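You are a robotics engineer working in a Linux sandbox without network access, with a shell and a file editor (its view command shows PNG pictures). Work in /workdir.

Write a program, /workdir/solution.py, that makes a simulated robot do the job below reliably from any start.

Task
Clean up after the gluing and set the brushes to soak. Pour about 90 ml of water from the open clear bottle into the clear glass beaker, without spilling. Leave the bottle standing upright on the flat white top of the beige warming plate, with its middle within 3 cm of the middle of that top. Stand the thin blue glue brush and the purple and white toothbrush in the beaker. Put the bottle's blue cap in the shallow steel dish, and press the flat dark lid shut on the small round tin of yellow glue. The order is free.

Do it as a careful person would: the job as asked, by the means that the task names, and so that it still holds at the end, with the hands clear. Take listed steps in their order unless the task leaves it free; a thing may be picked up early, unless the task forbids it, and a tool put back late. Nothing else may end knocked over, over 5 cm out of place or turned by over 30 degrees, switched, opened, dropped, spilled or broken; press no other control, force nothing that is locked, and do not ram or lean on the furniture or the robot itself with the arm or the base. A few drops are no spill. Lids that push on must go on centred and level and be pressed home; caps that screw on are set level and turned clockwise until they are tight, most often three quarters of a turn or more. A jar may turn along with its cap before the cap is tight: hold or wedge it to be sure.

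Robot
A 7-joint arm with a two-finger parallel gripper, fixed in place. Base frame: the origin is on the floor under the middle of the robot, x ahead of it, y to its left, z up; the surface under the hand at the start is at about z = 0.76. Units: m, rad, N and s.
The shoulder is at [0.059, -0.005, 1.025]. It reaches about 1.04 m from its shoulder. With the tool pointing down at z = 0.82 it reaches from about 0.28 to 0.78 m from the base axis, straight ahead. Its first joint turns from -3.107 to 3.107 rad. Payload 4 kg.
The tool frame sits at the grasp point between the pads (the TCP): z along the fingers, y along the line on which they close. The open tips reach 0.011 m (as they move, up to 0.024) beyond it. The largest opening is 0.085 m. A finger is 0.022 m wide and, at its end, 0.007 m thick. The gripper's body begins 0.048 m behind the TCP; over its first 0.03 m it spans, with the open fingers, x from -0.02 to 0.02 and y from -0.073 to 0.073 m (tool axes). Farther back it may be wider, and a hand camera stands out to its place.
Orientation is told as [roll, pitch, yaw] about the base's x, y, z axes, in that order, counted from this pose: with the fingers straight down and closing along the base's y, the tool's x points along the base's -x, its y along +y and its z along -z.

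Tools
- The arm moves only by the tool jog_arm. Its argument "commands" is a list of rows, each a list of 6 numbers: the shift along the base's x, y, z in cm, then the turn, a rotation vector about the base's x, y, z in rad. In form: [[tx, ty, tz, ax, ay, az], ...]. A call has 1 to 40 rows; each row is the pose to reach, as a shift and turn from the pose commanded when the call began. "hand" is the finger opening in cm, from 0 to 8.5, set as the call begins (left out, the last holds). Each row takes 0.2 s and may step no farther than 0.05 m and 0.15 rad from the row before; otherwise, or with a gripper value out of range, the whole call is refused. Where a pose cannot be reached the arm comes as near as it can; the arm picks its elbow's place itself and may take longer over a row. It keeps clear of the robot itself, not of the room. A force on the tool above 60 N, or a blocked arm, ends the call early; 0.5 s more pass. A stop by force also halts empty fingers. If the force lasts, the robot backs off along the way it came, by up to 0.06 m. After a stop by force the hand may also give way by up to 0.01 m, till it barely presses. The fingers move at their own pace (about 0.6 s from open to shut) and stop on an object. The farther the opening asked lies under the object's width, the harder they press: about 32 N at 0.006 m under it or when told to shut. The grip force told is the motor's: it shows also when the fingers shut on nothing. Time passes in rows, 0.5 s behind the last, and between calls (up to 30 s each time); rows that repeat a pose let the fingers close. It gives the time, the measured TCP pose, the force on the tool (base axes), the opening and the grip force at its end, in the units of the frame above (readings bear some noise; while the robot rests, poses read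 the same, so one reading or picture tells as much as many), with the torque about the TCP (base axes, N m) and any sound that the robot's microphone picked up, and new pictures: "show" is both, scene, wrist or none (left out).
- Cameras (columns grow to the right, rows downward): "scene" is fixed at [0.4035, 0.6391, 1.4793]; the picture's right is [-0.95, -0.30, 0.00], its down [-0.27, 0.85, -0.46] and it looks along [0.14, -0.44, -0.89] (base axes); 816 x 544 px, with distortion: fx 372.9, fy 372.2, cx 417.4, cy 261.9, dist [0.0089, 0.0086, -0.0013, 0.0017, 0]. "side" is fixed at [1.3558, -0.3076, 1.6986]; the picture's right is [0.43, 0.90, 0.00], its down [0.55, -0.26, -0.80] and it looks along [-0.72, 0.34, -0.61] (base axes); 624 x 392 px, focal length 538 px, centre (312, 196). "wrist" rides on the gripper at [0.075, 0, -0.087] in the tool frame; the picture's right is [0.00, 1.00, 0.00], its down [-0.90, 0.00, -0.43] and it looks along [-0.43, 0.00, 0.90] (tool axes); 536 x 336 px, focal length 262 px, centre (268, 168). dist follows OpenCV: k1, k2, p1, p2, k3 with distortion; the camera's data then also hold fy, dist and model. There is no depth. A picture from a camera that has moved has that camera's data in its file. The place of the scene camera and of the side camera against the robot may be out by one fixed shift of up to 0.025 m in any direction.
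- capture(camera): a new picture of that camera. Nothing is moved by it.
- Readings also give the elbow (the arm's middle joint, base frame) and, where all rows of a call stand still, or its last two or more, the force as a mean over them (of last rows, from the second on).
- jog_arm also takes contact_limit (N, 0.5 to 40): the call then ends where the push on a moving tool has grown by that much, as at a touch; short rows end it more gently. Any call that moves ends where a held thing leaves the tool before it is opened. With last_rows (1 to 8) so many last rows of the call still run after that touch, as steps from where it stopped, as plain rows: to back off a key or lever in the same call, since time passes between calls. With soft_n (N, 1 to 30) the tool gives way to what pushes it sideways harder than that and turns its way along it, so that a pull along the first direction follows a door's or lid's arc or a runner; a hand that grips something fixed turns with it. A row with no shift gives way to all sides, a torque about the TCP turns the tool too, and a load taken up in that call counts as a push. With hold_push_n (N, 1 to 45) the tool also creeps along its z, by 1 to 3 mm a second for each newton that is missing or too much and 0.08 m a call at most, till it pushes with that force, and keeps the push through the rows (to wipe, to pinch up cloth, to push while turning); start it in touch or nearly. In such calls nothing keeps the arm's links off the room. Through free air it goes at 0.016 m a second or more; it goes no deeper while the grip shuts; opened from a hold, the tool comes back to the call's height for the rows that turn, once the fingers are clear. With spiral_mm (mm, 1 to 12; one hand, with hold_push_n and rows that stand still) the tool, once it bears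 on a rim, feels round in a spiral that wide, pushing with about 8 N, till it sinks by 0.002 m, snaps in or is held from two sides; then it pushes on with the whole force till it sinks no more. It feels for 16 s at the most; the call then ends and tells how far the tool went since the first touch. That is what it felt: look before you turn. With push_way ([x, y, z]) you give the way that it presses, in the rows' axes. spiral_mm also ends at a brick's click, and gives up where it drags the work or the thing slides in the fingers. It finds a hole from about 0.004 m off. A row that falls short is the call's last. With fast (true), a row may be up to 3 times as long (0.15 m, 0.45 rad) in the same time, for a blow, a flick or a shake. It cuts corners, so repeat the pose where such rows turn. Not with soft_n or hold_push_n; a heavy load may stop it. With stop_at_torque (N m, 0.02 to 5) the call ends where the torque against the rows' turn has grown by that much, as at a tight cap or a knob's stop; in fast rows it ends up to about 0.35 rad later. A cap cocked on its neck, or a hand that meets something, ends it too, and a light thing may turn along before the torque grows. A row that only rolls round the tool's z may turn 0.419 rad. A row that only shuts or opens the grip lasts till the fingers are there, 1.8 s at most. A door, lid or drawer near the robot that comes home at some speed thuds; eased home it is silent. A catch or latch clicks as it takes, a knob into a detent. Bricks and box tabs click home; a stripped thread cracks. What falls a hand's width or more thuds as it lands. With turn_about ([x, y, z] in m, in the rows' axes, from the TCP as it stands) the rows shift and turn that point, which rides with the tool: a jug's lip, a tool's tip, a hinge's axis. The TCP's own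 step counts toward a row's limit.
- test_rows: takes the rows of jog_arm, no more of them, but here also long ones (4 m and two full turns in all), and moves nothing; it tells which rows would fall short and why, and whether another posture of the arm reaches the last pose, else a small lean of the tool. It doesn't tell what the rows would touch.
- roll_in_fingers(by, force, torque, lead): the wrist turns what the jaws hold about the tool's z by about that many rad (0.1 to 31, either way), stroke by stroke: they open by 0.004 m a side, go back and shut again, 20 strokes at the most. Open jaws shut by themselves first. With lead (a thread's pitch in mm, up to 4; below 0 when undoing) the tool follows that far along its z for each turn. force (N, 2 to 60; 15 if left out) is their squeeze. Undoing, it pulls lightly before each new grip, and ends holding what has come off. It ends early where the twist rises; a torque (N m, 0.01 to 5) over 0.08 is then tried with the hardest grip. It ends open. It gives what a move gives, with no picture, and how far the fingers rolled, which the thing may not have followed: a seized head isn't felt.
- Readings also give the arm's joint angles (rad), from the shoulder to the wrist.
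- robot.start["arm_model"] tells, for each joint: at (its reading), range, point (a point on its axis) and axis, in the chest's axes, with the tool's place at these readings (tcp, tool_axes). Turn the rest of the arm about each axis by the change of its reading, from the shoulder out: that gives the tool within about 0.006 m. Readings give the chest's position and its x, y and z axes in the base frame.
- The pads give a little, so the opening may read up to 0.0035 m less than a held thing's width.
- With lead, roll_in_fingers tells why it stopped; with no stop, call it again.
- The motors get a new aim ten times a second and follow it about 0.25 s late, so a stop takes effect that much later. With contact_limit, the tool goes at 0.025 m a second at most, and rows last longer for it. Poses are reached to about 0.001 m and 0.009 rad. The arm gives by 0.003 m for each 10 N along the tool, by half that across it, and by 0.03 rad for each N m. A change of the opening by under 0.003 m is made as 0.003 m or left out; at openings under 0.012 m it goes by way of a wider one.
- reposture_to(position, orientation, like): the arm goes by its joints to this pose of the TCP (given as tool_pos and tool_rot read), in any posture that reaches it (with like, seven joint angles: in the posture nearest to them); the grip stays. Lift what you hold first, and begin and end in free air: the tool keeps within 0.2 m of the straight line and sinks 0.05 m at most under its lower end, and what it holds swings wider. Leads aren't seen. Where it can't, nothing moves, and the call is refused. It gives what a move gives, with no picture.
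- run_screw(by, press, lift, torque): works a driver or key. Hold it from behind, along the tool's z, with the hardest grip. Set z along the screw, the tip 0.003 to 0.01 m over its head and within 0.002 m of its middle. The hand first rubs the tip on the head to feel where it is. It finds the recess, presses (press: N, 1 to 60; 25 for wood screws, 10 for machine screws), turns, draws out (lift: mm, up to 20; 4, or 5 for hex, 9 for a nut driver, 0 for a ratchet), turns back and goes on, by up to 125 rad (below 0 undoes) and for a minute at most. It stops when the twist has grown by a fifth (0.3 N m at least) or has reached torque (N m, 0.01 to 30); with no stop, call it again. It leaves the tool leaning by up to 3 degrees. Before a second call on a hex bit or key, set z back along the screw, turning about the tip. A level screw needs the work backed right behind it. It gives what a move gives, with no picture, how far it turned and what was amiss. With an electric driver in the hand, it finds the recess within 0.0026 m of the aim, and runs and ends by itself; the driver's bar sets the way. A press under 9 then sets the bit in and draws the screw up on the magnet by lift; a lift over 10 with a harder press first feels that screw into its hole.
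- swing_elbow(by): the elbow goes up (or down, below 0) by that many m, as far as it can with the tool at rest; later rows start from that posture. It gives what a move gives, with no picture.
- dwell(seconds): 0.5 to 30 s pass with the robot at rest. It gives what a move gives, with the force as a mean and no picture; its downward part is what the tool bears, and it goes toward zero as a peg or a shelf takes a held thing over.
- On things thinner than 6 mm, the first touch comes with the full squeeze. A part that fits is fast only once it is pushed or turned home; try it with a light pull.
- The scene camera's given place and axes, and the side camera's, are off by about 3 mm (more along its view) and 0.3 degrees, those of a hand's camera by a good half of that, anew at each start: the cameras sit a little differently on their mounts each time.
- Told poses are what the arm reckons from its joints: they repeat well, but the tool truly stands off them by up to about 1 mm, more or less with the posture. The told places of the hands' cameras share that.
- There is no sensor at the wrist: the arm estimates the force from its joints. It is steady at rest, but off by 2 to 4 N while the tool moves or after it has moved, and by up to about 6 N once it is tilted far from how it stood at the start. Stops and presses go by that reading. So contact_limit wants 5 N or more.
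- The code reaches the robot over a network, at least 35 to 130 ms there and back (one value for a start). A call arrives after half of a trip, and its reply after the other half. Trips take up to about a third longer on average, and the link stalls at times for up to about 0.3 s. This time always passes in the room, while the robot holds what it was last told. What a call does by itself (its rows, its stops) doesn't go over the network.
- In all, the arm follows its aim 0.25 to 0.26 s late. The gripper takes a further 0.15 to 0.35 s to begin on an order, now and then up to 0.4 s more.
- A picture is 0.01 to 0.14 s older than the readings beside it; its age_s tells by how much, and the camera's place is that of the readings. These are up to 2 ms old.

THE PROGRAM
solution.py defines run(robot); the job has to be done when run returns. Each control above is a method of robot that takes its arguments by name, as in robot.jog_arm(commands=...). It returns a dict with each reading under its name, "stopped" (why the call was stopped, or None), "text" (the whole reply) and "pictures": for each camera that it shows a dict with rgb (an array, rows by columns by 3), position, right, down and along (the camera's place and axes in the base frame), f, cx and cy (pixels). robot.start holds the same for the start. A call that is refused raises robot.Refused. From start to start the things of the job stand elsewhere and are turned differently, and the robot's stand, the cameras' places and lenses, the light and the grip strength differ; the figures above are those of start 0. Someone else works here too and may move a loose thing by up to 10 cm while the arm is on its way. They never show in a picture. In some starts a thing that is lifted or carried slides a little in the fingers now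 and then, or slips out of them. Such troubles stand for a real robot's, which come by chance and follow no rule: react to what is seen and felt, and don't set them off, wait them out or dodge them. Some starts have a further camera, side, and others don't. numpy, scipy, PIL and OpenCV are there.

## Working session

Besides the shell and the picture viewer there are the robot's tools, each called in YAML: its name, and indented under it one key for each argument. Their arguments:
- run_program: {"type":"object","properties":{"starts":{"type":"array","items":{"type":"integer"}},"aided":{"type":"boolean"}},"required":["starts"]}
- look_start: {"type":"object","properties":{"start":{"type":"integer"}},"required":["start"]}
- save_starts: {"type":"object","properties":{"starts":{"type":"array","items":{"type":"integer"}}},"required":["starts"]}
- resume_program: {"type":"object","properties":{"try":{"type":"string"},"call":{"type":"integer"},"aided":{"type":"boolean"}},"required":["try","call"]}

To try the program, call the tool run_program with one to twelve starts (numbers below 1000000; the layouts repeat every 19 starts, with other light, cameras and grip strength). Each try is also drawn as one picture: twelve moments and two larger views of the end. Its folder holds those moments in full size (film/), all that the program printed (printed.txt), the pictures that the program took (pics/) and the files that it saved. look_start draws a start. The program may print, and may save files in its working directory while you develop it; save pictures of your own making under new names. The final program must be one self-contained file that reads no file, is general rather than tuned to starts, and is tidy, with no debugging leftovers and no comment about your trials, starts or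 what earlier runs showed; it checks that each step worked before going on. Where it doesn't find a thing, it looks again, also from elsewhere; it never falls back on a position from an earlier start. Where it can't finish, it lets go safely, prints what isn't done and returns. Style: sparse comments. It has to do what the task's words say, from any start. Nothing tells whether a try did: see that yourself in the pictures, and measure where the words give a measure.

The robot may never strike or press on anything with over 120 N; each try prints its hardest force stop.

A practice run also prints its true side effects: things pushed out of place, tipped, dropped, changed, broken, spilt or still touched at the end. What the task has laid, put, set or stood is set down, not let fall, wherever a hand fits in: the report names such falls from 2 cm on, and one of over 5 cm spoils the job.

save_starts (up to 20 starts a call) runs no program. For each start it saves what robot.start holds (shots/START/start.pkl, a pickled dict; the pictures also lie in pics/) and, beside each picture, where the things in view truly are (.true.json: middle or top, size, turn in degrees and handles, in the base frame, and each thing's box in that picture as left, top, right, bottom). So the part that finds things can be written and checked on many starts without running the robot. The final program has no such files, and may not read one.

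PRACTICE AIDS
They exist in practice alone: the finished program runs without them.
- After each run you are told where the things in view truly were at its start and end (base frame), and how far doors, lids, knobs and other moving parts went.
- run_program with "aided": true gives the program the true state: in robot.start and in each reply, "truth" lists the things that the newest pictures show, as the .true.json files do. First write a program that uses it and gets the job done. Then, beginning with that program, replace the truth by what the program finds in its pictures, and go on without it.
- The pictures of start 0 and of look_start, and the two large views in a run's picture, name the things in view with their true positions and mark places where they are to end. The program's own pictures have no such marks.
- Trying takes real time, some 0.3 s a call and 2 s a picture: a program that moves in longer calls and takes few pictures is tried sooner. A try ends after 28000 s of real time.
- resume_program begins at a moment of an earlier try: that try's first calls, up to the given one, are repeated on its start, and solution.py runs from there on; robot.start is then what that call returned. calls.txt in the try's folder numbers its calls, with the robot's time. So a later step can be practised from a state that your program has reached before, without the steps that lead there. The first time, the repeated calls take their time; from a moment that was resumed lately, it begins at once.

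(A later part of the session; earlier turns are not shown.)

```bash
cd /workdir && cat src/a_head.py src/b_kin.py src/c_view.py
```

```text
"""Pour the rinse water, park the bottle, soak the brushes, put the cap away and shut the glue tin."""
import copy
from collections import namedtuple
from contextlib import suppress
from functools import partial

import cv2
import numpy as np
from scipy import ndimage, optimize, signal
from scipy.spatial.transform import Rotation

TABLE = 0.76
UP = np.array([0.0, 0.0, 1.0])
TOOL_DOWN = np.diag([-1.0, 1.0, -1.0])
POLE = np.array([-0.035, 0.158])
CAMERA_AT = np.array([0.075, 0.0, -0.087])
CAMERA_TILT = 0.4456
CAMERA_AXES = np.array([[0.0, 1.0, 0.0], [-0.9024, 0.0, -0.431], [-0.431, 0.0, 0.9024]])


class Failed(Exception):
    """A step did not work."""


class NoWay(Failed):
    """The arm can't get there without touching something."""


# ---------------------------------------------------------------- geometry

def turn(vector):
    vector = np.asarray(vector, float)
    return Rotation.from_rotvec(vector.reshape(-1, 3)).as_matrix().reshape(vector.shape[:-1] + (3, 3))


def turn_of(matrix):
    return Rotation.from_matrix(matrix.reshape(-1, 3, 3)).as_rotvec().reshape(matrix.shape[:-1])


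def about_z(angle):
    return turn(np.multiply.outer(angle, UP))


def about_y(angle):
    return turn(np.multiply.outer(angle, [0.0, 1.0, 0.0]))


def heading(angle):
    return np.stack([np.cos(angle), np.sin(angle), np.zeros_like(angle, float)], -1)


def bearing(vector):
    return np.arctan2(vector[..., 1], vector[..., 0])


def wrap(angle):
    return (angle + np.pi) % (2 * np.pi) - np.pi


def norm(vector):
    return np.linalg.norm(vector, axis=-1)


def unit(vector):
    return vector / np.maximum(norm(vector), 1e-12)[..., None]


def apply(matrix, vector):
    return (matrix @ np.asarray(vector, float)[..., None])[..., 0]


def flipped(matrix):
    return np.swapaxes(matrix, -1, -2)


def at_height(xy, height):
    return np.array([xy[0], xy[1], TABLE]) + np.multiply.outer(height, UP)


def hand_frame(head, lean):
    """Tool axes with the camera on the side of `head` and the fingers leaning that way."""
    return about_z(head) @ about_y(-np.asarray(lean, float)) @ np.diag([1.0, -1.0, -1.0])


def grid(*axes):
    return [a.ravel() for a in np.meshgrid(*axes, indexing="ij")]


def between(a, b, count):
    """Poses on the straight way from a to b, without a itself."""
    spin = turn_of(b[1] @ flipped(a[1]))
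    return [(a[0] + (b[0] - a[0]) * s, turn(spin * s) @ a[1]) for s in np.arange(1, count + 1) / count]


def line(a, b, step=0.04, angle=0.12):
    spin = norm(turn_of(b[1] @ flipped(a[1])))
    return between(a, b, max(1, int(np.ceil(max(np.max(norm(b[0] - a[0])) / step, np.max(spin) / angle)))))


def route(poses, step=0.04, angle=0.12):
    return [poses[0]] + [p for a, b in zip(poses, poses[1:]) for p in line(a, b, step, angle)]


def raised(pose, by):
    return pose[0] + np.multiply.outer(by, UP), pose[1]


def backed(pose, by):
    return pose[0] - by * pose[1][..., 2], pose[1]


def nodded(pose, by):
    """The hand leans less by that angle."""
    return pose[0], pose[1] @ about_y(-np.asarray(by))


def spun(pose, by):
    return pose[0], pose[1] @ about_z(by)


def compose(a, b):
    return a[0] + apply(a[1], b[0]), a[1] @ b[1]


def inverse(pose):
    return -apply(flipped(pose[1]), pose[0]), flipped(pose[1])


def take(pose, index):
    return pose[0][index] if pose[0].ndim > 1 else pose[0], pose[1][index] if pose[1].ndim > 2 else pose[1]


def sighting(frame, point, depth, right=0.0, up=0.0):
    """The tool pose from which the hand camera sees the point that far off its middle."""
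    ray = np.stack(np.broadcast_arrays(right, -up, 1.0), -1) @ CAMERA_AXES
    return point - apply(frame, CAMERA_AT + depth * ray), frame

# ---------------------------------------------------------------- arm model

class Kinematics:
    """Works on many postures at once."""

    def __init__(self, start):
        model, chest = start["arm_model"], np.array(start["chest position"])
        self.at, self.limits = np.array(model["at"]), np.array(model["range"])
        self.points, self.axes = np.array(model["point"]) + chest, unit(np.array(model["axis"], float))
        self.tcp, self.frame = np.array(model["tcp"]) + chest, np.array(model["tool_axes"]).T
        self.skew = np.array([np.cross(np.eye(3), a) for a in self.axes])
        self.shoulder = np.r_[self.points[0, :2], self.points[1, 2]]
        self.lengths = norm(np.diff([self.shoulder, self.points[3], self.points[5], self.tcp], axis=0))

    def forward(self, q):
        sine, versine = np.sin(q - self.at)[..., None, None], 1 - np.cos(q - self.at)[..., None, None]
        turns = np.eye(3) + sine * self.skew + versine * (self.skew @ self.skew)
        frame, shift = np.broadcast_to(np.eye(3), (len(q), 3, 3)), np.zeros((len(q), 3))
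        points, axes = np.empty((len(q), 7, 3)), np.empty((len(q), 7, 3))
        for j in range(7):
            points[:, j], axes[:, j] = frame @ self.points[j] + shift, frame @ self.axes[j]
            frame = frame @ turns[:, j]
            shift = points[:, j] - frame @ self.points[j]
        return frame @ self.tcp + shift, frame @ self.frame, points, axes

    def track(self, q, pose, rounds=3):
        """Least joint motion to the pose, as the arm's own controller makes it."""
        for n in range(rounds + 1):
            tcp, frame, points, axes = self.forward(q)
            spin = 0.5 * np.cross(flipped(frame), flipped(np.broadcast_to(pose[1], frame.shape))).sum(1)
            error = np.concatenate([pose[0] - tcp, 0.3 * spin], -1)
            if n == rounds:
                return q, norm(error), points
            jacobian = np.concatenate([np.cross(axes, tcp[:, None] - points), 0.3 * axes], -1)
            step = apply(jacobian, np.linalg.solve(flipped(jacobian) @ jacobian + 2e-5 * np.eye(6), error[..., None])[..., 0])
            q = q + step * np.minimum(1, 0.5 / np.maximum(np.abs(step).max(1), 1e-9))[:, None]

    def posture(self, pose, swivel):
        """Joint angles for the pose with the elbow swung out of the upright plane by `swivel`."""
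        upper, fore, hand = self.lengths
        reach = pose[0] - hand * pose[1][..., 2] - self.shoulder
        reach = np.broadcast_to(reach, (len(swivel), 3))
        way, length = unit(reach), np.clip(norm(reach), 0.15, upper + fore - 1e-3)
        along = (upper ** 2 - fore ** 2 + length ** 2) / (2 * length)
        out = apply(turn(way * swivel[:, None]), unit(UP - way * way[:, 2:]))
        elbow = way * along[:, None] + out * np.sqrt(upper ** 2 - along ** 2)[:, None]
        side = np.where(np.cos(bearing(elbow) - bearing(reach)) < 0, -1, 1)
        q1, q2 = bearing(elbow * side[:, None]), side * np.arccos(elbow[:, 2] / upper)
        frame = about_z(q1) @ about_y(q2)
        forearm = apply(flipped(frame), unit(reach - elbow))
        q3, q4 = -bearing(forearm), np.arccos(forearm[:, 2])
        rest = flipped(frame @ about_z(-q3) @ about_y(q4)) @ pose[1] @ about_z(np.pi)
        q5, q6 = -bearing(rest[..., 2]), np.arccos(np.clip(rest[:, 2, 2], -1, 1))
        q7 = -np.arctan2(rest[:, 2, 1], -rest[:, 2, 0])
        return self.track(np.stack([q1, q2, q3, q4, q5, q6, q7], -1), pose, 4)[0]

    def slack(self, q):
        return np.minimum(q - self.limits[:, 0], self.limits[:, 1] - q).min(-1)


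def tip_reach(gap):
    """How far the finger tips stand beyond the TCP."""
    return np.sqrt(0.057 ** 2 - (gap / 2 - 0.005) ** 2) - 0.0322


def hand_balls(gap):
    """Balls (x, y, z, radius in the tool frame) that cover the hand."""
    tip, half = tip_reach(gap), gap / 2
    balls = [(0, 0, z, 0.046) for z in (-0.115, -0.15, -0.19, -0.23, -0.27)]
    balls += [(0, 0, -0.075, 0.028), (0.055, 0, -0.11, 0.018), (0, 0, -0.31, 0.062)]
    for s in (-1, 1):
        balls += [(x, s * (half + 0.004), tip - z, 0.006) for x in (-0.006, 0.006) for z in (0.006, 0.016, 0.027)]
        balls += [(0, s * (half + 0.014), tip - 0.044, 0.018), (0, s * (half / 2 + 0.033), tip / 2 - 0.061, 0.021),
                  (0, s * (half / 4 + 0.043), -0.076, 0.022), (0, s * 0.028, -0.08, 0.028),
                  (0.079, s * 0.011, -0.091, 0.022), (-0.044, s * 0.011, -0.091, 0.023),
                  (0.06, s * 0.031, -0.14, 0.023), (0.06, s * 0.01, -0.14, 0.023)]
    return np.array(balls)


class Room:
    """What stands on the bench: fixtures as a field of distances, loose things as upright cylinders."""

    def __init__(self):
        self.cylinders, self.field, self.low, self.cell = {}, np.ones((2, 2, 2)), np.zeros(3), 0.005

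    def furnish(self, patch, heights):
        heights = ndimage.maximum_filter(heights, 2)[::2, ::2]
        self.low, self.cell = at_height(patch.low, 0.0), 2 * patch.cell
        if heights.any():
            empty = heights[..., None] <= np.arange(0, 0.4, self.cell)
            self.field = ndimage.distance_transform_edt(empty, sampling=self.cell).astype(np.float32)

    def clearance(self, centres, radii, skip=()):
        index = np.moveaxis((centres - self.low) / self.cell, -1, 0)
        gap = ndimage.map_coordinates(self.field, index, order=1, mode="nearest")
        for name, parts in self.cylinders.items():
            for xy, radius, top in parts if name not in skip else ():
                flat = np.hypot(centres[..., 0] - xy[0], centres[..., 1] - xy[1]) - radius
                high = centres[..., 2] - TABLE - top
                outside = np.hypot(np.maximum(flat, 0), np.maximum(high, 0))
                gap = np.minimum(gap, outside + np.minimum(np.maximum(flat, high), 0))
        return (gap - radii).min(-1)

    def hand_clearance(self, pose, balls, skip=()):
        centres = pose[0][..., None, :] + balls[:, :3] @ flipped(pose[1])
        big = balls[:, 3] > 0.015
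        floor = (centres[..., big, 2] - balls[big, 3]).min(-1) - TABLE + 0.01
        return np.minimum(self.clearance(centres, balls[:, 3], skip), floor)

    def arm_clearance(self, points):
        s = np.linspace(0, 1, 6)[:, None]
        upper = points[:, 1, None] * (1 - s[2:]) + points[:, 3, None] * s[2:]
        fore = points[:, 3, None] * (1 - s[1:]) + points[:, 5, None] * s[1:]
        centres = np.concatenate([upper, fore], 1)
        pole = norm(centres[..., :2] - POLE).min(1) - 0.11
        return np.min([self.clearance(centres, 0.06, ["arm"]), centres[..., 2].min(1) - TABLE - 0.16, pole], 0)


# ---------------------------------------------------------------- pictures

class Patch:
    """A level grid over the bench; rows run along x, columns along y."""

    def __init__(self, low, high, cell):
        self.low, self.cell = np.array(low, float), cell
        self.shape = tuple(np.round((np.array(high) - self.low) / cell).astype(int) + 1)

    @classmethod
    def around(cls, xy, half, cell):
        return cls(np.array(xy[:2]) - half, np.array(xy[:2]) + half, cell)

    def place(self, index):
        return self.low + np.array(index, float) * self.cell

    def places(self):
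        return self.place(np.moveaxis(np.indices(self.shape), 0, -1))

    def peak(self, score):
        """Place and value of the highest score, between the cells."""
        index = np.array(np.unravel_index(np.argmax(score), score.shape))
        near = np.pad(score, 1, mode="edge")[index[0]:index[0] + 3, index[1]:index[1] + 3]
        shift = [0.5 * (a - c) / min(a - 2 * b + c, -1e-9) for a, b, c in (near[:, 1], near[1])]
        return self.place(index + np.clip(shift, -0.5, 0.5)), float(near[1, 1])


class View:
    """A picture of the hand camera, without the fingers."""

    def __init__(self, picture, pose, gap, mount=(0.0, 0.0, 0.0)):
        self.shot = picture, pose, gap
        self.rgb = np.ascontiguousarray(picture["rgb"]).astype(np.float32)
        self.position = picture["position"] + pose[1] @ mount
        axes = np.array([picture["right"], picture["down"], picture["along"]], float)
        self.focal = picture["f"]
        lens = np.array([[self.focal, 0, picture["cx"] - 0.5], [0, self.focal, picture["cy"] - 0.5], [0, 0, 1]])
        self.matrix = lens @ axes
        self.free = np.ones(self.rgb.shape[:2], np.float32)
        for outline in finger_outlines(gap):
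            self.hide(pose[0] + outline @ pose[1].T)

    def hide(self, points):
        cv2.fillConvexPoly(self.free, cv2.convexHull(np.round(self.pixels(points)).astype(np.int32)), 0)

    def without(self, points):
        other = copy.copy(self)
        other.free = self.free.copy()
        other.hide(points)
        return other

    def pixels(self, points):
        local = (points - self.position) @ self.matrix.T
        return local[..., :2] / np.maximum(local[..., 2:], 1e-3)

    def flat(self, image, patch, height):
        """The picture as it would lie on a level plane at that height."""
        origin = at_height(patch.low, height) - self.position
        warp = self.matrix @ np.array([[0, patch.cell, 0], [patch.cell, 0, 0], origin]).T
        return cv2.warpPerspective(image, warp, patch.shape[::-1], flags=cv2.INTER_LINEAR | cv2.WARP_INVERSE_MAP)

    def seen(self, patch, height):
        return (self.flat(self.free, patch, height) > 0.99).astype(np.float32)

    @staticmethod
    def sample(image, pixels):
        rows = pixels.astype(np.float32).reshape(len(pixels) if pixels.ndim > 2 else 1, -1, 2)
        values = cv2.remap(image, rows[..., 0], rows[..., 1], cv2.INTER_LINEAR)
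        return values.reshape(pixels.shape[:-1] + image.shape[2:])

    def at(self, image, points):
        return self.sample(image, self.pixels(points))


def finger_outlines(gap):
    tip, half = tip_reach(gap), gap / 2
    parts = [(0.013, half - 0.002, half + 0.01, tip - 0.04, tip + 0.002),
             (0.015, half - 0.002, half + 0.03, tip - 0.052, tip - 0.036),
             (0.021, half * 0.8, half + 0.04, -0.065, tip - 0.053), (0.02, 0, 0.06, -0.08, -0.06)]
    return [np.stack(grid([-x, x], [s * a, s * b], [c, d]), -1) for x, a, b, c, d in parts for s in (-1, 1)]


def edge_field(image, floor):
    """Twice the direction of the edge at each cell, as a vector that is long where the edge is clear."""
    dx, dy = (cv2.Scharr(image, -1, a, 1 - a, scale=1 / 32) for a in (0, 1))
    xx, yy, xy = (cv2.GaussianBlur((a * b).mean(-1), (0, 0), 0.8) for a, b in ((dx, dx), (dy, dy), (dx, dy)))
    return (xx - yy) / (xx + yy + floor ** 2), 2 * xy / (xx + yy + floor ** 2)


def ring_kernel(radius, cell, width=0.7):
    size = int(radius / cell) + 3
    x, y = np.mgrid[-size:size + 1, -size:size + 1]
    weight = np.exp(-0.5 * ((np.hypot(x, y) - radius / cell) / width) ** 2)
    return (weight / weight.sum()).astype(np.float32), 2 * np.arctan2(y, x).astype(np.float32)


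def spread(image, kernel):
    return cv2.filter2D(image, -1, kernel, borderType=cv2.BORDER_CONSTANT)


def ring_votes(views, patch, radius, height, floor=2.0):
    """Sum over the views of how well a level ring about each cell lies on edges, and the number of those views."""
    weight, angle = ring_kernel(radius, patch.cell)
    total, count = np.zeros(patch.shape, np.float32), np.zeros(patch.shape, np.float32)
    for view in views:
        seen = cv2.erode(view.seen(patch, height), np.ones((5, 5)))
        if not seen.any():
            continue
        box = ndimage.find_objects(seen.astype(int))[0]
        cosine, sine = edge_field(view.flat(view.rgb, patch, height)[box], floor)
        seen = seen[box]
        total[box] += spread(cosine * seen, weight * np.cos(angle)) + spread(sine * seen, weight * np.sin(angle))
        count[box] += spread(seen, weight)
    return total, count
```

```bash
cd /workdir && cat src/d_find.py
```

```text
# ---------------------------------------------------------------- finding things

def ramp(value, low, high):
    return np.clip((value - low) / (high - low), 0, 1)


def blue(r, g, b):
    return ramp((b - g) / (b + 30), 0.08, 0.24) * ramp(g - r, -5, 5)


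def purple(r, g, b):
    return ramp((np.minimum(r, b) - g) / (b + 30), 0.05, 0.18) * ramp(b - r, -10, 10)


def yellow(r, g, b):
    return ramp((g - b) / (g + 30), 0.12, 0.26)


def dull(r, g, b):
    return ramp((np.maximum(r, b) - np.minimum(r, b)) / (g + 30), 0.26, 0.16) * ramp(g, 200, 140)


def beige(r, g, b):
    return ramp((g - b) / (g + 30), 0.02, 0.06) * ramp(np.abs(r - g) / (g + 30), 0.12, 0.07) * ramp(g, 70, 110)


def white(r, g, b):
    return ramp(np.abs(r - b) / (g + 30), 0.16, 0.1) * ramp(g, 90, 130) * (1 - beige(r, g, b))


Round = namedtuple("Round", "radius height rings colour least")
Stick = namedtuple("Stick", "length handle width colour")

# Rings are (radius, height, weight). Lengths of a stick count from the end of its handle.
ROUND = {
    "pot": Round(0.041, 0.098, [(0.0395, 0.095, 0.6), (0.0405, 0.005, 0.4)], None, 0.42),
    "dispenser": Round(0.03, 0.093, [(0.0235, 0.089, 1.0)], None, 0.5),
    "cap": Round(0.0235, 0.026, [(0.0235, 0.026, 1.0)], blue, 0.35),
    "tin": Round(0.03, 0.02, [(0.028, 0.018, 1.0)], yellow, 0.35),
    "lid": Round(0.0315, 0.008, [(0.0318, 0.0065, 1.0)], dull, 0.4),
    "dish": Round(0.051, 0.028, [(0.0505, 0.026, 0.5), (0.042, 0.008, 0.5)], None, 0.35),
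    "bottle": Round(0.035, 0.136, [(0.0155, 0.136, 0.3), (0.0184, 0.136, 0.3), (0.034, 0.088, 0.25), (0.0175, 0.112, 0.15)],
                    None, 0.3),
    "beaker": Round(0.037, 0.095, [(0.0335, 0.094, 0.75), (0.033, 0.001, 0.25)], None, 0.22),
}
STICK = {"glue brush": Stick(0.138, 0.1, 0.011, blue), "toothbrush": Stick(0.181, 0.104, 0.013, purple)}
MOUTH = (0.0155, 0.0184)
PLATE_HALF, PLATE_HEIGHT = (0.1, 0.055), 0.074


def colour_map(views, patch, colour, height):
    """How much of the colour the views agree on at each cell of a level plane."""
    total, count = np.zeros(patch.shape, np.float32), np.zeros(patch.shape, np.float32)
    for view in views:
        total += view.flat(colour(*np.moveaxis(view.rgb, -1, 0)) * view.free, patch, height)
        count += view.flat(view.free, patch, height)
    return total / np.maximum(count, 0.5)


def round_score(views, patch, kind, lift=0.0, coloured=True):
    score = 0
    for radius, height, weight in kind.rings:
        total, count = ring_votes(views, patch, radius, height + lift)
        score = score + weight * total / np.maximum(count + min(0.15 * (len(views) - 1), 0.7), 0.75)
    if kind.colour and coloured:
        disc = np.ones((int(1.2 * kind.radius / patch.cell),) * 2, np.float32)
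        score = score * ramp(spread(colour_map(views, patch, kind.colour, kind.height + lift), disc / disc.size), -0.1, 0.5)
    return score


def bar_kernel(cell, angle, inner, outer):
    """Mean over a turned rectangle, and over the frame between it and a larger one."""
    size = int(np.hypot(*outer) / cell) + 2
    x, y = np.mgrid[-size:size + 1, -size:size + 1] * cell
    u, v = np.abs(x * np.cos(angle) + y * np.sin(angle)), np.abs(y * np.cos(angle) - x * np.sin(angle))
    core, whole = (ramp(a - u, -cell / 2, cell / 2) * ramp(b - v, -cell / 2, cell / 2) for a, b in (inner, outer))
    return (core / core.sum()).astype(np.float32), ((whole - core) / (whole - core).sum()).astype(np.float32)


def best_bar(patch, inside, around, inner, outer, angles):
    found = []
    for angle in angles:
        core, frame = bar_kernel(patch.cell, angle, inner, outer)
        xy, score = patch.peak(spread(inside, core) + spread(around, frame))
        found.append((score, angle, xy))
    return max(found, key=lambda f: f[0])


def find_bar(views, patch, maps, inner, outer):
    """Score, angle and middle of a rectangle: first roughly, then on a finer grid."""
    _, angle, xy = best_bar(patch, *maps(patch), inner, outer, np.arange(0, np.pi, 0.09))
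    near = Patch.around(xy, outer[0] + 0.02, patch.cell / 2)
    return best_bar(near, *maps(near), inner, outer, angle + np.arange(-0.07, 0.071, 0.01))


def find_stick(views, patch, kind, before=0.0):
    """Score, end of the handle and the bearing from there to the bristles (as `before` if the ends aren't in view)."""
    def maps(where):
        share = colour_map(views, where, kind.colour, 0.008)
        bridge = cv2.getStructuringElement(cv2.MORPH_ELLIPSE, (int(0.005 / where.cell) * 2 + 1,) * 2)
        return cv2.morphologyEx(share, cv2.MORPH_CLOSE, bridge), -share

    inner = np.array([kind.handle, kind.width]) / 2
    score, angle, xy = find_bar(views, patch, maps, inner, inner + [0.01, 0.006])

    def neck_contrast(way):
        along, across = np.meshgrid(inner[0] + np.arange(0.004, 0.036, 0.002), [0, -0.012, 0.012])
        points = at_height(xy, 0.008) + along[..., None] * heading(way) + across[..., None] * heading(way + np.pi / 2)
        colours = [v.at(v.rgb, points) for v in views if v.at(v.free, points).min() > 0.5]
        return np.median([np.minimum(norm(c[0] - c[1]), norm(c[0] - c[2])).mean() for c in colours]) if colours else np.nan

    ends = np.array([neck_contrast(angle), neck_contrast(angle + np.pi)])
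    angle += np.pi * (np.cos(angle - before) < 0 if np.isnan(ends).any() else np.argmax(ends))
    return score, xy - inner[0] * heading(angle)[:2], angle


def find_standing(views, xy, kind):
    """Score and points along a stick that stands in the beaker at `xy` and leans on its rim."""
    way, aside, back = grid(np.arange(72) * np.pi / 36, np.linspace(-0.024, 0.024, 7), [-0.01, 0.0, 0.01, 0.02, 0.028])
    inside = np.hypot(aside, back) < 0.03
    tip = (at_height(xy, 0.005) + aside[:, None] * heading(way + np.pi / 2) - back[:, None] * heading(way))[inside]
    axis = unit(at_height(xy, 0.097) + 0.029 * heading(way[inside]) - tip)
    points = tip[:, None] + np.linspace(0, kind.length, 24)[:, None] * axis[:, None]
    handle = points[:, int(24 * (1 - kind.handle / kind.length)) + 1:]
    total = 0
    for view in views:
        share = cv2.morphologyEx(kind.colour(*np.moveaxis(view.rgb, -1, 0)), cv2.MORPH_CLOSE, np.ones((7, 7)))
        total = total + view.at(cv2.GaussianBlur(share, (0, 0), 2.0), handle).mean(1)
    return total.max() / len(views), points[np.argmax(total)]


def find_plate(views, patch):
    def maps(where):
        return [0.5 * colour_map(views, where, colour, PLATE_HEIGHT) for colour in (white, beige)]

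    return find_bar(views, patch, maps, np.array(PLATE_HALF), np.array(PLATE_HALF) + 0.01)


def height_map(views, patch, tallest=0.2):
    """Height at which the views agree on the texture of each cell, unless its rays are better explained elsewhere."""
    textures = []
    for view in views:
        grey = np.log(view.rgb.mean(-1) + 20)
        detail = cv2.GaussianBlur(grey, (0, 0), 1.0) - cv2.GaussianBlur(grey, (0, 0), 3.0)
        free = cv2.erode(view.free, np.ones((7, 7)))
        detail = detail / np.sqrt(cv2.GaussianBlur(detail ** 2, (0, 0), 3.0) + 0.035 ** 2) * free
        textures.append(np.dstack([detail, detail ** 2, free]))
    best, heights = np.zeros(patch.shape, np.float32), np.zeros(patch.shape, np.float32)
    for height in np.arange(0, tallest, 0.004):
        total, power, count = cv2.split(sum(v.flat(t, patch, height) for v, t in zip(views, textures)))
        pairs, square = (cv2.GaussianBlur(a, (0, 0), 2.0) for a in (total ** 2 - power, count * (count - 1)))
        agreement = pairs / (square + 5)
        heights[agreement > best] = height
        best = np.maximum(best, agreement)
    sure = best > 0.2
    points, score, votes = np.c_[patch.places()[sure], TABLE + heights[sure]], best[sure], np.zeros(sure.sum())
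    for view in views:
        column, row = np.round(view.pixels(points)).astype(int).T
        inside = (column >= 0) & (column < view.free.shape[1]) & (row >= 0) & (row < view.free.shape[0])
        pixel, strongest = (row[inside], column[inside]), np.zeros_like(view.free)
        np.maximum.at(strongest, pixel, score[inside])
        first = score[inside] > 0.7 * cv2.dilate(strongest, np.ones((5, 5)))[pixel]
        votes[inside] += view.free[pixel] * (first - 0.5)
    sure[sure] = votes > 0
    return heights * sure


def find_wall(views, patch, heights):
    """Middle, facing, half length and top of the tall straight board, followed along its top for as long as its colour lasts."""
    points, tops = patch.places()[heights > 0.14], heights[heights > 0.14]
    if len(points) < 60:
        return None
    trials = [(a, np.histogram(points @ heading(a)[:2], np.arange(-1.5, 1.5, 0.004))) for a in np.arange(-1.57, 1.57, 0.02)]
    angle, (counts, edges) = max(trials, key=lambda t: ndimage.uniform_filter1d(t[1][0] * 1.0, 3).max())
    across, along = heading(angle)[:2], heading(angle + np.pi / 2)[:2]
    offset = edges[np.argmax(ndimage.uniform_filter1d(counts * 1.0, 3))] + 0.002
    own = np.abs(points @ across - offset) < 0.012
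    offset -= np.sign(offset) * 0.006
    top, sure = np.median(tops[own]), points[own] @ along
    steps = np.arange(-1.0, 1.0, 0.005)
    line_points = np.c_[offset * across + steps[:, None] * along, np.full(len(steps), TABLE + top - 0.008)]
    colours = np.array([v.at(v.rgb, line_points) for v in views]) + 10
    seen = np.array([v.at(v.free, line_points) > 0.99 for v in views])
    hues = colours / colours.sum(-1, keepdims=True)
    known = np.abs(steps[:, None] - sure).min(1) < 0.005
    alike = (norm(hues - np.median(hues[seen & known], 0)) < 0.05) & seen
    goes_on = ndimage.uniform_filter1d((alike.sum(0) + 0.1) / (seen.sum(0) + 0.1), 7) > 0.5
    parts, _ = ndimage.label(goes_on | known)
    span = steps[np.isin(parts, parts[np.searchsorted(steps, np.percentile(sure, [10, 30, 50, 70, 90]))]) & (parts > 0)]
    return offset * across + (span.min() + span.max()) / 2 * along, angle, np.ptp(span) / 2, top


def filled(heights, cell, bridge):
    """Closes the outlines in a height map to solid shapes and drops specks."""
    solid, link = np.zeros_like(heights), np.ones((int(bridge / cell),) * 2)
    for level in np.arange(0.014, heights.max(), 0.008):
        tall = heights > level
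        parts, _ = ndimage.label(cv2.dilate(tall.astype(np.uint8), link))
        for n, box in enumerate(ndimage.find_objects(parts), 1):
            cells = np.argwhere(tall[box] & (parts[box] == n)) + [box[0].start, box[1].start]
            if len(cells) * cell ** 2 > 6e-5:
                cv2.fillConvexPoly(solid, cv2.convexHull(cells[:, ::-1].astype(np.int32)), float(level) + 0.006)
    return solid


def fixtures(views, patch, movable, near):
    """Heights of all that stands about, but for the `movable` circles. The board is sought at x under `near`."""
    heights, places = height_map(views, patch), patch.places()
    apart = np.min([norm(places - xy) - radius for xy, radius in movable], 0)
    heights[apart < 0.012] = 0
    wall = find_wall(views, patch, heights * (places[..., 0] < near))
    if wall is None:
        return filled(heights, patch.cell, 0.02)
    middle, angle, half, top = wall
    ahead, aside = (places - middle) @ heading(angle)[:2], np.abs((places - middle) @ heading(angle + np.pi / 2)[:2])
    board = (ahead < 0.006) & (ahead > -0.03) & (aside < half + 0.015)
    sockets = (ahead > 0) & (ahead < 0.042) & (aside < half - 0.015)
    plugs = filled(np.minimum(heights, top) * sockets * (ahead > 0.012), patch.cell, 0.005)
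    return np.max([filled(heights * (ahead > 0.045), patch.cell, 0.02), board * (top + 0.028), plugs,
                   sockets * (apart > 0.04) * (top - 0.02)], 0)


# ---------------------------------------------------------------- close measuring

def circle(radius, height, count=48):
    return radius * heading(np.arange(count) * 2 * np.pi / count) + height * UP


def placed(pose, points):
    return pose[0] + points @ pose[1].T


def silhouette(view, pose, radius, height):
    """Outline of a low cylinder: its foot where the wall faces the camera, else its top."""
    foot = placed(pose, circle(radius, 0.0, 72))
    facing = ((foot - pose[0]) * (view.position - foot)).sum(-1) > 0
    return foot + np.where(facing, 0.0, height)[:, None] * pose[1][:, 2]


def normals(curve):
    return unit(np.gradient(curve, axis=-2))[..., ::-1] * [1, -1]


def trace(view, outline, spreads, reaches):
    """Offsets, each about within its spread, that lay curves on edges; and the share of the curves that do."""
    offsets, share = np.zeros(len(spreads)), 0.0
    for reach in reaches:
        pixels = view.pixels(outline(offsets))
        normal = normals(pixels)
        steps = np.arange(-reach, reach + 0.01, 0.2)
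        samples = pixels[..., None, :] + steps[:, None] * normal[..., None, :]
        step = 0.8 * normal[..., None, :]
        edge = norm(view.sample(view.rgb, samples + step) - view.sample(view.rgb, samples - step))
        edge = ndimage.gaussian_filter1d(ndimage.uniform_filter1d(edge, 3, -2), 3.0, -1)
        goal = (pixels * normal).sum(-1) + steps[edge.argmax(-1)]
        seen = view.sample(view.free, samples).min(-1) > 0.99
        weight = seen * ramp(edge.max(-1) - edge.min(-1), 2, 14)

        def misses(trial):
            return (view.pixels(outline(trial)) * normal).sum(-1) - goal

        offsets = optimize.least_squares(lambda t: np.r_[(weight * misses(t)).ravel(), 0.5 * t / spreads], offsets,
                                         x_scale=spreads, loss="cauchy", f_scale=0.12 * reach + 0.2).x
        share = ((weight > 0.2) & (np.abs(misses(offsets)) < 0.8)).sum() / max(seen.sum(), 20)
    return offsets, share


def lock_on(view, outline, trials):
    """The trial whose outline lies best on edges."""
    pixels = view.pixels(np.array([outline(trial) for trial in trials]))
    step, soft = 3 * normals(pixels), cv2.GaussianBlur(view.rgb, (0, 0), 1.5)
    edge = ramp(norm(view.sample(soft, pixels + step) - view.sample(soft, pixels - step)), 3, 25)
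    return trials[np.argmax((edge * view.sample(view.free, pixels)).reshape(len(trials), -1).sum(1))]


def mount_error(views):
    """How far the camera sits off its told place, in the tool's axes, by the edges of the pads in the mean of the views."""
    picture, pose, gap = views[0].shot
    mean = View(dict(picture, rgb=np.mean([view.rgb for view in views], 0)), pose, gap)
    mean.free[:] = 1
    ends = np.array([[(7, 0.1, 0), (-7, 0.1, 0)], [(-11, 0.1, -5), (-11, 0.1, -34)], [(10.9, 1.55, -4), (10.9, 1.55, -34)],
                     [(10.9, 6.75, -12), (10.9, 6.75, -34)], [(10.9, 2.5, -37.4), (10.9, 5.8, -37.4)]]) / 1000
    edges = np.linspace(ends[:, 0], ends[:, 1], 16, axis=1) + [0, gap / 2, tip_reach(gap)]

    def outline(offsets):
        return placed(pose, np.r_[edges, edges * [1, -1, 1]] - offsets @ CAMERA_AXES)

    aside = np.linspace(-0.005, 0.005, 11)
    rough = lock_on(mean, outline, np.stack(grid(aside, aside, np.linspace(-0.012, 0.012, 13)), -1))
    more, share = trace(mean, lambda o: outline(rough + o), np.array([0.003, 0.003, 0.006]), (3, 2, 1.6))
    return (rough + more) @ CAMERA_AXES * (share > 0.6)


def fit_lid(view, tool, held):
    """How the lid truly sits in the fingers; None if it isn't seen."""
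    def outline(offsets):
        return silhouette(view, compose(tool, (held[0] + offsets, held[1])), *ROUND["lid"][:2])

    shifts = np.stack(grid(np.linspace(-0.02, 0.02, 21), [0.0], np.linspace(-0.014, 0.014, 15)), -1)
    fits = []
    for rough in np.zeros(3), lock_on(view, outline, shifts):
        more, share = trace(view, lambda o: outline(rough + o), np.array([0.003, 0.001, 0.002]), (6, 4, 2, 1.6))
        fits.append((share - 5 * norm(rough + more), rough + more))
    merit, offsets = max(fits, key=lambda f: f[0])
    return (held[0] + offsets, held[1]) if merit > 0.4 else None


def fit_bottle(view, tool, held):
    """How the bottle truly sits in the fingers, by the dark ring of its mouth; None if that isn't seen."""
    mouth = placed(held, ROUND["bottle"].height * UP)
    grey = np.log(cv2.GaussianBlur(view.rgb.mean(-1), (0, 0), 1.0) + 10)

    def rings(offsets, radii):
        points = np.concatenate([circle(radius, 0.0) for radius in radii]) @ flipped(about_y(offsets[..., 3]) @ held[1])
        points = placed(tool, points + (mouth + offsets[..., :3] @ CAMERA_AXES)[..., None, :])
        return points.reshape(offsets.shape[:-1] + (len(radii), -1, 3))

    def darkness(trials, margin):
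        levels = view.at(grey, rings(trials, np.add.outer(MOUTH, [-margin, margin]).ravel()))
        return np.tanh((levels[:, [0, 3]] - levels[:, [1, 2]]) / 0.15).mean((1, 2))

    cell = np.array([0.001, 0.001, 0.003, 0.1])
    trials = cell * np.stack(grid(*[np.arange(-n, n + 1) for n in (1, 16, 6, 3)]), -1)
    trials = trials[np.argsort(-darkness(trials, 0.0008))[:8]]
    for scale, margin in (0.4, 0.0005), (0.15, 0.0003):
        trials = (trials[:, None] + scale * cell * np.stack(grid(*[np.arange(-2, 3)] * 4), -1)).reshape(-1, 4)
        trials = trials[np.argsort(-darkness(trials, margin))[:3]]
    more, _ = trace(view, lambda o: rings(trials[0] + o, MOUTH), np.array([0.001, 0.001, 0.002, 0.05]), (2.4, 1.6))
    offsets, spin = trials[0] + more, about_y(trials[0, 3] + more[3])
    if darkness(offsets[None], 0.0005)[0] < 0.45:
        return None
    return mouth + offsets[:3] @ CAMERA_AXES + spin @ (held[0] - mouth), spin @ held[1]


def fit_ring(view, xy, radius, height):
    """Middle of a level ring, more exactly."""
    offsets, share = trace(view, lambda o: at_height(xy + o[:2], 0.0) + circle(radius + o[2], height, 72),
                           np.full(3, 0.002), (2.4, 1.6, 1.6))
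    return xy + offsets[:2] if share > 0.4 else xy


# ---------------------------------------------------------------- water

BORE, BEAKER_FLOOR = 0.0326, 0.002
LIP = np.array([0.018, 0.0, 0.136])
TILTS = np.arange(0.7, 1.91, 0.01)


def volume_left(tilt):
    """The ml that the bottle keeps at this tilt."""
    x, z = grid(np.arange(-0.03275, 0.033, 0.0005), np.arange(0.00325, 0.136, 0.0005))
    width = 2 * np.sqrt(np.maximum(np.interp(z, [0.088, 0.112], [0.033, 0.0155]) ** 2 - x ** 2, 0))
    weir = max(h * np.cos(tilt) - 0.0155 * np.sin(tilt) for h in (0.112, 0.136)) + 0.001
    return 0.25 * (width * ramp(weir - z * np.cos(tilt) + x * np.sin(tilt), -0.0005, 0.0005)).sum()


VOLUMES = np.array([volume_left(tilt) for tilt in TILTS])


def tilt_for(left):
    return float(np.interp(-left, -VOLUMES, TILTS))


def bottle_over(xy, head, tilt):
    """Pose of the bottle with its lip over the middle of the beaker and its wall clear of the rim."""
    down = np.linspace(0, LIP[2], 273)
    out = np.interp(down, [0.024, 0.048], [0.002, 0.017])
    over = down * np.sin(tilt) - out * np.cos(tilt) < 0.044
    drop = max((down * np.cos(tilt) + out * np.sin(tilt))[over].max(), 0.007)
    frame = about_z(head) @ about_y(tilt)
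    return at_height(xy, ROUND["beaker"].height + drop + 0.008) - apply(frame, LIP), frame


def stirring(first, second, lip):
    """How far the change between two views below the lip stands out from their noise."""
    change = norm(cv2.GaussianBlur(second.rgb - first.rgb, (0, 0), 1.5))
    aside = unit(np.cross(lip - first.position, UP))
    across, down = np.meshgrid(np.linspace(-0.008, 0.008, 41), np.linspace(-0.001, 0.03, 61))
    near = first.at(change, lip + across[..., None] * aside - down[..., None] * UP)
    return np.percentile(near, 97) / (np.median(change) + 0.5)


def gauge(before, after, xy, expected):
    """The ml in the beaker, by the near and the far edge of the surface that has come between two views."""
    amounts = np.arange(10.0, 170.0, 0.5)
    angles = bearing(at_height(xy, 0.0) - after.position) + np.add.outer([np.pi, 0.0], np.linspace(-0.8, 0.8, 61))
    points = at_height(xy, BEAKER_FLOOR + amounts * 1e-6 / (np.pi * BORE ** 2))[:, None, None] + (BORE + 0.0007) * heading(angles)
    gain = np.median((after.rgb + 5) / (before.rgb + 5), (0, 1))
    change = after.at(after.rgb, points) - gain * before.at(before.rgb, points)
    if np.percentile(norm(np.median(change[:, 0], 1)), 90) < 10:
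        return 0.0
    steps = norm(ndimage.gaussian_filter(change, (3, 0, 4, 0), order=(1, 0, 0, 0), mode="nearest"))
    near, far = ndimage.gaussian_filter1d(np.median(steps / (steps + 0.8), -1).T, 3)
    above = np.convolve(np.pad(far, (0, 55), mode="edge"), np.full(40, 1 / 40), "valid")[16:]
    return float(amounts[np.argmax(0.5 * near + far - 1.5 * above - 0.1 * np.log1p(((amounts - expected) / 15) ** 2))])
```

```bash
cd /workdir && cat src/e_arm.py src/f_bench.py
```

```text
# ---------------------------------------------------------------- moving

Leg = namedtuple("Leg", "pose balls skip", defaults=[()])
TRAVEL_HEIGHT = 0.31
IMPOSSIBLE = -9.0


class Arm:
    def __init__(self, robot):
        self.robot, self.last = robot, robot.start
        self.kin, self.room = Kinematics(robot.start), Room()
        self.room.cylinders["arm"] = [(self.kin.shoulder[:2], 0.06, self.kin.shoulder[2] - TABLE + 0.06)]
        self.pose, self.heard = self.measured(), ""

    def measured(self):
        frame = Rotation.from_euler("xyz", self.last["tool_rot"]).as_matrix() @ TOOL_DOWN
        return np.array(self.last["tool_pos"], float), frame

    @property
    def joints(self):
        return np.array(self.last["joint angles"], float)

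    @property
    def gap(self):
        return self.last["finger_gap"]

    def follow(self, poses, **options):
        """Returns False if the arm stopped or fell short."""
        for i in range(0, len(poses), 40):
            part = poses[i:i + 40]
            rows = [np.r_[100 * (p - self.pose[0]), turn_of(r @ self.pose[1].T)].tolist() for p, r in part]
            self.last = self.robot.jog_arm(commands=rows, **options)
            self.heard += self.last["text"].partition("heard:")[2].partition("\n")[0]
            if self.last["stopped"] or "out of reach" in self.last["text"]:
                self.pose = self.measured()
                return False
            self.pose = part[-1]
        return True

    def attempt(self, *poses, step=0.035, angle=0.1, **options):
        path = route([self.pose, *poses], step, angle)[1:]
        return self.follow(path + path[-1:], **options)

    def go(self, *poses, **options):
        if not self.attempt(*poses, **options):
            raise Failed("the arm was stopped on its way")
        real = self.measured()
        if norm(real[0] - self.pose[0]) > 0.0018 or norm(turn_of(real[1] @ self.pose[1].T)) > 0.015:
            self.pose = real

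    def grip(self, gap):
        self.follow([self.pose] * 6, hand=100 * float(np.clip(gap, 0, 0.085)))

    def reposture(self, pose, q):
        rot = Rotation.from_matrix(pose[1] @ TOOL_DOWN).as_euler("xyz")
        try:
            self.last = self.robot.reposture_to(position=pose[0].tolist(), orientation=rot.tolist(), like=q.tolist())
        except self.robot.Refused:
            return False
        self.pose = self.measured()
        if self.last["stopped"]:
            raise Failed("the arm was stopped on its way")
        arrived = norm(self.pose[0] - pose[0]) < 0.004
        if arrived:
            self.pose = pose
        return arrived

    def overhead(self, pose):
        """A pose high above this one, drawn in as far as the arm's reach needs."""
        place = pose[0] + np.maximum(TABLE + TRAVEL_HEIGHT - pose[0][..., 2:], 0) * UP
        wrist = place - self.kin.lengths[2] * pose[1][..., 2] - self.kin.shoulder
        most = np.sqrt(np.maximum((self.kin.lengths[:2].sum() - 0.04) ** 2 - wrist[..., 2] ** 2, 0))
        return place - np.maximum(norm(wrist[..., :2]) - most, 0)[..., None] * heading(bearing(wrist)), pose[1]

    def rehearse(self, q, path):
        """Follows the path in thought. Returns the least room left to the joints' limits and to the arm's links."""
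        slack, clear = np.full(len(q), 1.0), np.full(len(q), 1.0)
        for pose in path:
            before = q
            q, error, points = self.kin.track(q, pose, 2)
            lost = (error > 0.002) | (np.abs(q - before).max(1) > 0.5)
            slack = np.minimum(slack, np.where(lost, -1, self.kin.slack(q)))
            clear = np.minimum(clear, self.room.arm_clearance(points))
        return slack, clear

    def ways(self, legs, cost, from_here=False):
        """Candidates for which all legs can be moved, best first, each as (index, poses, first posture, score)."""
        if from_here:
            legs = [legs[0]._replace(pose=self.pose)] + legs
        clear = np.full(len(cost), 1.0)
        for before, leg in zip(legs, legs[1:]):
            alive = np.flatnonzero(clear > 0)
            for pose in line(take(before.pose, alive), take(leg.pose, alive), 0.02, 0.15) if len(alive) else ():
                clear[alive] = np.minimum(clear[alive], self.room.hand_clearance(pose, leg.balls, leg.skip))
        merit = np.interp(clear, [0.0, 0.007, 0.025], [0.0, 0.45, 0.75]) - cost
        free = np.array([i for i in np.argsort(-merit) if clear[i] > 0], int)
        for part in np.split(free, np.arange(300, len(free), 300)) if len(free) else ():
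            index, swivel = grid(part, [0.0] if from_here else [0.0, -0.35, 0.35, -0.7, 0.7])
            poses = [take(leg.pose, index) for leg in legs]
            q = np.tile(self.joints, (len(index), 1)) if from_here else self.kin.posture(poses[0], swivel)
            slack, links = self.rehearse(q, route(poses))
            score = merit[index] + np.minimum(slack, 0.4) + 6 * np.minimum(links, 0.04) - 0.08 * np.abs(swivel)
            good = np.array([i for i in np.argsort(-score) if slack[i] > 0.08 and links[i] > 0], int)
            for i in good[np.sort(np.unique(index[good], return_index=True)[1])][:30]:
                yield index[i], [take(pose, i) for pose in poses[from_here:]], q[i], score[i]

    def ease(self, legs, cost, leads_on=lambda index: True):
        return next((score for index, _, _, score in self.ways(legs, cost) if leads_on(index)), IMPOSSIBLE)

    def possible(self, *plan):
        return self.ease(*plan) > IMPOSSIBLE

    def set_out(self, legs, cost, leads_on=lambda index: True, steady=False):
        """Goes to the first leg of the best candidate, in a straight line if `steady`. Returns its index and its poses."""
        for index, poses, q, _ in self.ways(legs, cost, steady):
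            if not leads_on(index):
                continue
            if steady:
                self.go(poses[0], step=0.025)
                return index, poses
            if self.reposture(poses[0], q):
                slack, links = self.rehearse(self.joints[None], route(poses))
                if slack[0] > 0.04 and links[0] > -0.005:
                    return index, poses
        raise NoWay("the arm finds no free way")


# ---------------------------------------------------------------- knowing the bench

Spot = namedtuple("Spot", "xy angle lift", defaults=[0.0, 0.0])
BENCH = (0.12, -0.75), (1.02, 0.8)
HEADS = np.arange(24) * np.pi / 12
OPEN = 0.085


def body_balls(name):
    """Balls that cover a thing, in its own frame."""
    if name in STICK:
        return np.array([(x, 0, 0, 0.007) for x in np.arange(0.005, STICK[name].length, 0.012)])
    radius, height = ROUND[name][:2]
    if name != "bottle":
        return np.c_[circle(radius - height / 2, height / 2, 10), np.full(10, height / 2)]
    walls = np.concatenate([circle(radius - 0.012, h, 8) for h in (0.012, 0.045, 0.08)])
    return np.r_[np.c_[walls, np.full(24, 0.012)], [[0, 0, 0.12, 0.02]]]


def with_load(balls, name, held):
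    body = body_balls(name)
    return np.r_[balls, np.c_[placed(held, body[:, :3]), body[:, 3]]]


def place_at(name, spot):
    return at_height(spot.xy, spot.lift + (0.006 if name in STICK else 0.0)), about_z(spot.angle)


class Bench(Arm):
    """Keeps track of where the things are."""

    def __init__(self, robot):
        super().__init__(robot)
        self.spots, self.stale, self.trail, self.ground = {}, set(), [], []
        self.load = self.held = self.plate = self.view = None
        self.mount = np.zeros(3)

    def look(self):
        return View(self.robot.capture(camera="wrist")["pictures"]["wrist"], self.measured(), self.gap, self.mount)

    def look_past_load(self):
        self.view = self.look()
        return self.view.without(placed(self.pose, self.load_corners())) if self.load else self.view

    def load_corners(self):
        balls = with_load(np.zeros((0, 4)), self.load, self.held)
        return (balls[:, None, :3] + 1.1 * balls[:, None, 3:] * np.r_[np.eye(3), -np.eye(3)]).reshape(-1, 3)

    def place_of(self, name):
        return place_at(name, self.spots[name])

    def note(self, name, spot):
        self.spots[name] = spot
        self.stale.discard(name)
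        if name in STICK:
            steps = np.linspace(0.005, STICK[name].length - 0.005, 14)
            parts = [(spot.xy + s * heading(spot.angle)[:2], 0.008, 0.016) for s in steps]
        elif name == "bottle":
            parts = [(spot.xy, 0.036, 0.1), (spot.xy, 0.021, 0.137)]
        elif name == "dispenser":
            corners = spot.xy + 0.028 * heading(spot.angle + np.arange(1, 8, 2) * np.pi / 4)[:, :2]
            parts = [(spot.xy, 0.03, 0.076), (spot.xy, 0.025, 0.093)] + [(xy, 0.011, 0.076) for xy in corners]
        else:
            parts = [(spot.xy, *ROUND[name][:2])]
        self.room.cylinders[name] = [(xy, radius, top + spot.lift) for xy, radius, top in parts]
        if name != "bottle":
            self.ground += [xy + circle(radius, 0.0, 8)[:, :2] for xy, radius, _ in parts]

    def lying(self, name):
        """True if the thing is known to be on the bench itself."""
        return name in self.spots and name not in self.stale and not self.spots[name].lift

    def best_round(self, name, views, patch, lift):
        """Place and score of a round thing, away from the others and rather where it was before."""
        kind, places = ROUND[name], patch.places()
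        others = [other for other in ROUND if other not in (name, self.load) and self.lying(other) and not lift]
        score = plain = round_score(views, patch, kind, lift)
        if others and len(views) < 3:
            for other in others:
                radius, height = ROUND[other][:2]
                outline = placed(self.place_of(other), np.r_[circle(radius, 0.0), circle(radius, height)])
                views = [view.without(outline) for view in views]
            score = round_score(views, patch, kind, lift)
        for other in others:
            score = score * (norm(places - self.spots[other].xy) > ROUND[other].radius + 0.6 * kind.radius)
        near = patch.peak(plain * (norm(places - self.spots[name].xy) < 0.012)) if name in self.spots else (None, -1)
        return near if near[1] > 0.75 * score.max() else patch.peak(score)

    def detect(self, name, views, patch, margin=0.0, lift=0.0):
        """Notes the thing if the views show it in the patch."""
        if name in STICK:
            score, xy, angle = find_stick(views, patch, STICK[name], self.spots.get(name, Spot(None)).angle)
            least = 0.28
        else:
            (xy, score), angle, least = self.best_round(name, views, patch, lift), 0.0, ROUND[name].least
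        if score > least + margin:
            self.note(name, Spot(xy, angle, lift))
        else:
            self.stale.add(name)
        return score > least + margin

    def confirm(self, name):
        """Takes one look at the place where the thing should be, and around it."""
        xy, angle, lift = self.spots[name]
        views = [self.look_past_load()]
        if name in STICK:
            return self.detect(name, views, Patch.around(xy + STICK[name].handle / 2 * heading(angle)[:2], 0.17, 0.002), 0.05)
        return self.detect(name, views, Patch.around(xy, ROUND[name].radius + 0.13, 0.001), 0.05, lift)

    def scan_poses(self, turned=0.0):
        arcs = [(0.41, 0.15, np.linspace(1.27, -1.13, 7)), (0.53, CAMERA_TILT, np.linspace(-0.87, 1.5, 8)),
                (0.7, CAMERA_TILT, np.linspace(0.8, -0.5, 5))]
        for distance, lean, heads in arcs:
            for head in heads + turned:
                frame = hand_frame(head, lean)
                yield at_height(self.kin.shoulder, 0.43) + distance * heading(head) - frame @ CAMERA_AT, frame

    def scan(self, poses):
        if self.load == "bottle":
            raise Failed("the bottle has to be set down for a look round")
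        views = []
        for pose in poses:
            if self.reposture(pose, self.kin.posture(pose, np.zeros(1))[0]):
                views.append(self.look_past_load())
        if not views:
            raise Failed("the arm can't get a view of the bench")
        return views

    def survey(self):
        views, names = [], [*ROUND, *STICK]
        for turned in (0.0, 0.17):
            views += self.scan(self.scan_poses(turned))
            self.mount = mount_error(views)
            views = [View(*view.shot, self.mount) for view in views]
            for name in names:
                if name not in self.spots:
                    self.detect(name, views, Patch(*BENCH, 0.003 if name in STICK else 0.0015))
            score, angle, xy = find_plate(views, Patch(*BENCH, 0.003))
            self.plate = xy if score > 0.5 else None
            if self.plate is not None and set(names) <= {"pot", "dispenser", *self.spots}:
                break
        if "dispenser" in self.spots:
            self.note("dispenser", self.spots["dispenser"]._replace(angle=angle))
        loose = [part[:2] for parts in self.room.cylinders.values() for part in parts]
        patch = Patch(*BENCH, 0.0025)
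        self.room.furnish(patch, fixtures(views, patch, loose, xy[0] - 0.15))

    def search(self, name):
        """Looks for a thing that isn't where it was: near by first, then all over the bench."""
        cell = 0.003 if name in STICK else 0.0015
        if name in self.spots:
            xy = self.spots[name].xy
            poses = list(self.scan_poses())
            nearest = sorted(np.argsort([norm(p[:2] - xy) for p, _ in poses])[:6])
            if self.detect(name, self.scan([poses[i] for i in nearest]), Patch.around(xy, 0.27, cell)):
                return
        if not self.detect(name, self.scan(self.scan_poses(0.08)), Patch(*BENCH, cell)):
            raise Failed(f"the {name} is nowhere to be seen")

    def need(self, *names):
        for name in names:
            if name not in self.spots or name in self.stale:
                self.search(name)

    def inspect(self, point):
        """Two views from above, a little to either side."""
        head, lean = grid(HEADS, [0.15, 0.3, CAMERA_TILT, 0.6])
        poses = [self.overhead(sighting(hand_frame(head, lean), point, 0.32, side, 0.15)) for side in (-0.2, 0.2)]
        away = norm(poses[0][0] + apply(poses[0][1], CAMERA_AT) - point - 0.3 * UP)
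        cost = 2 * away + 0.05 * np.abs(wrap(head - bearing(point)))
        _, (_, second) = self.set_out([Leg(pose, hand_balls(OPEN)) for pose in poses], cost)
        views = [self.look()]
        self.go(second)
        return views + [self.look()]

    def revisit(self, name, height):
        """Two views of a vessel, wherever it stands by now."""
        for _ in range(3):
            self.need(name)
            xy = self.spots[name].xy
            views = self.inspect(at_height(xy, height))
            if self.detect(name, views, Patch.around(xy, 0.17, 0.0015)) and norm(self.spots[name].xy - xy) < 0.012:
                return views
            self.stale.add(name)
        raise Failed(f"the {name} doesn't stay where it was seen")

    def step_to(self, *poses, **options):
        self.trail += [self.pose, *poses[:-1]]
        self.go(*poses, **options)

    def retreat(self):
        while self.trail:
            self.go(self.trail[-1], step=0.025 if self.load == "bottle" else 0.035)
            self.trail.pop()

    def approach(self, name, plan, looks=1):
        """Moves the first legs of a plan, with a look at the thing after each. Returns the choice and the other legs."""
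        blind = []
        for _ in range(4):
            self.need(name)
            planned, shift = self.place_of(name), (np.zeros(3), np.eye(3))
            legs, cost, *leads_on = plan()
            cost = cost + sum(norm(turn_of(legs[1].pose[1] @ frame.T)) < 0.4 for frame in blind)
            index, poses = self.set_out(legs, cost, *leads_on, steady=self.load == "bottle")
            for pose in poses[1:looks + 1]:
                self.step_to(compose(shift, pose))
                if not self.confirm(name):
                    blind.append(pose[1])
                    break
                seen = self.place_of(name)
                shift = compose(seen, inverse(planned))
                clear = min(self.room.hand_clearance(compose(shift, p), *leg[1:]) for p, leg in zip(poses[1:], legs[1:]))
                if norm(seen[0] - planned[0]) > 0.012 or norm(turn_of(shift[1])) > 0.12 or clear < -0.002:
                    break
            else:
                return index, [compose(shift, pose) for pose in poses[looks + 1:]]
            self.retreat()
        self.stale.add(name)
        raise Failed(f"the {name} doesn't stay where it was seen")
```

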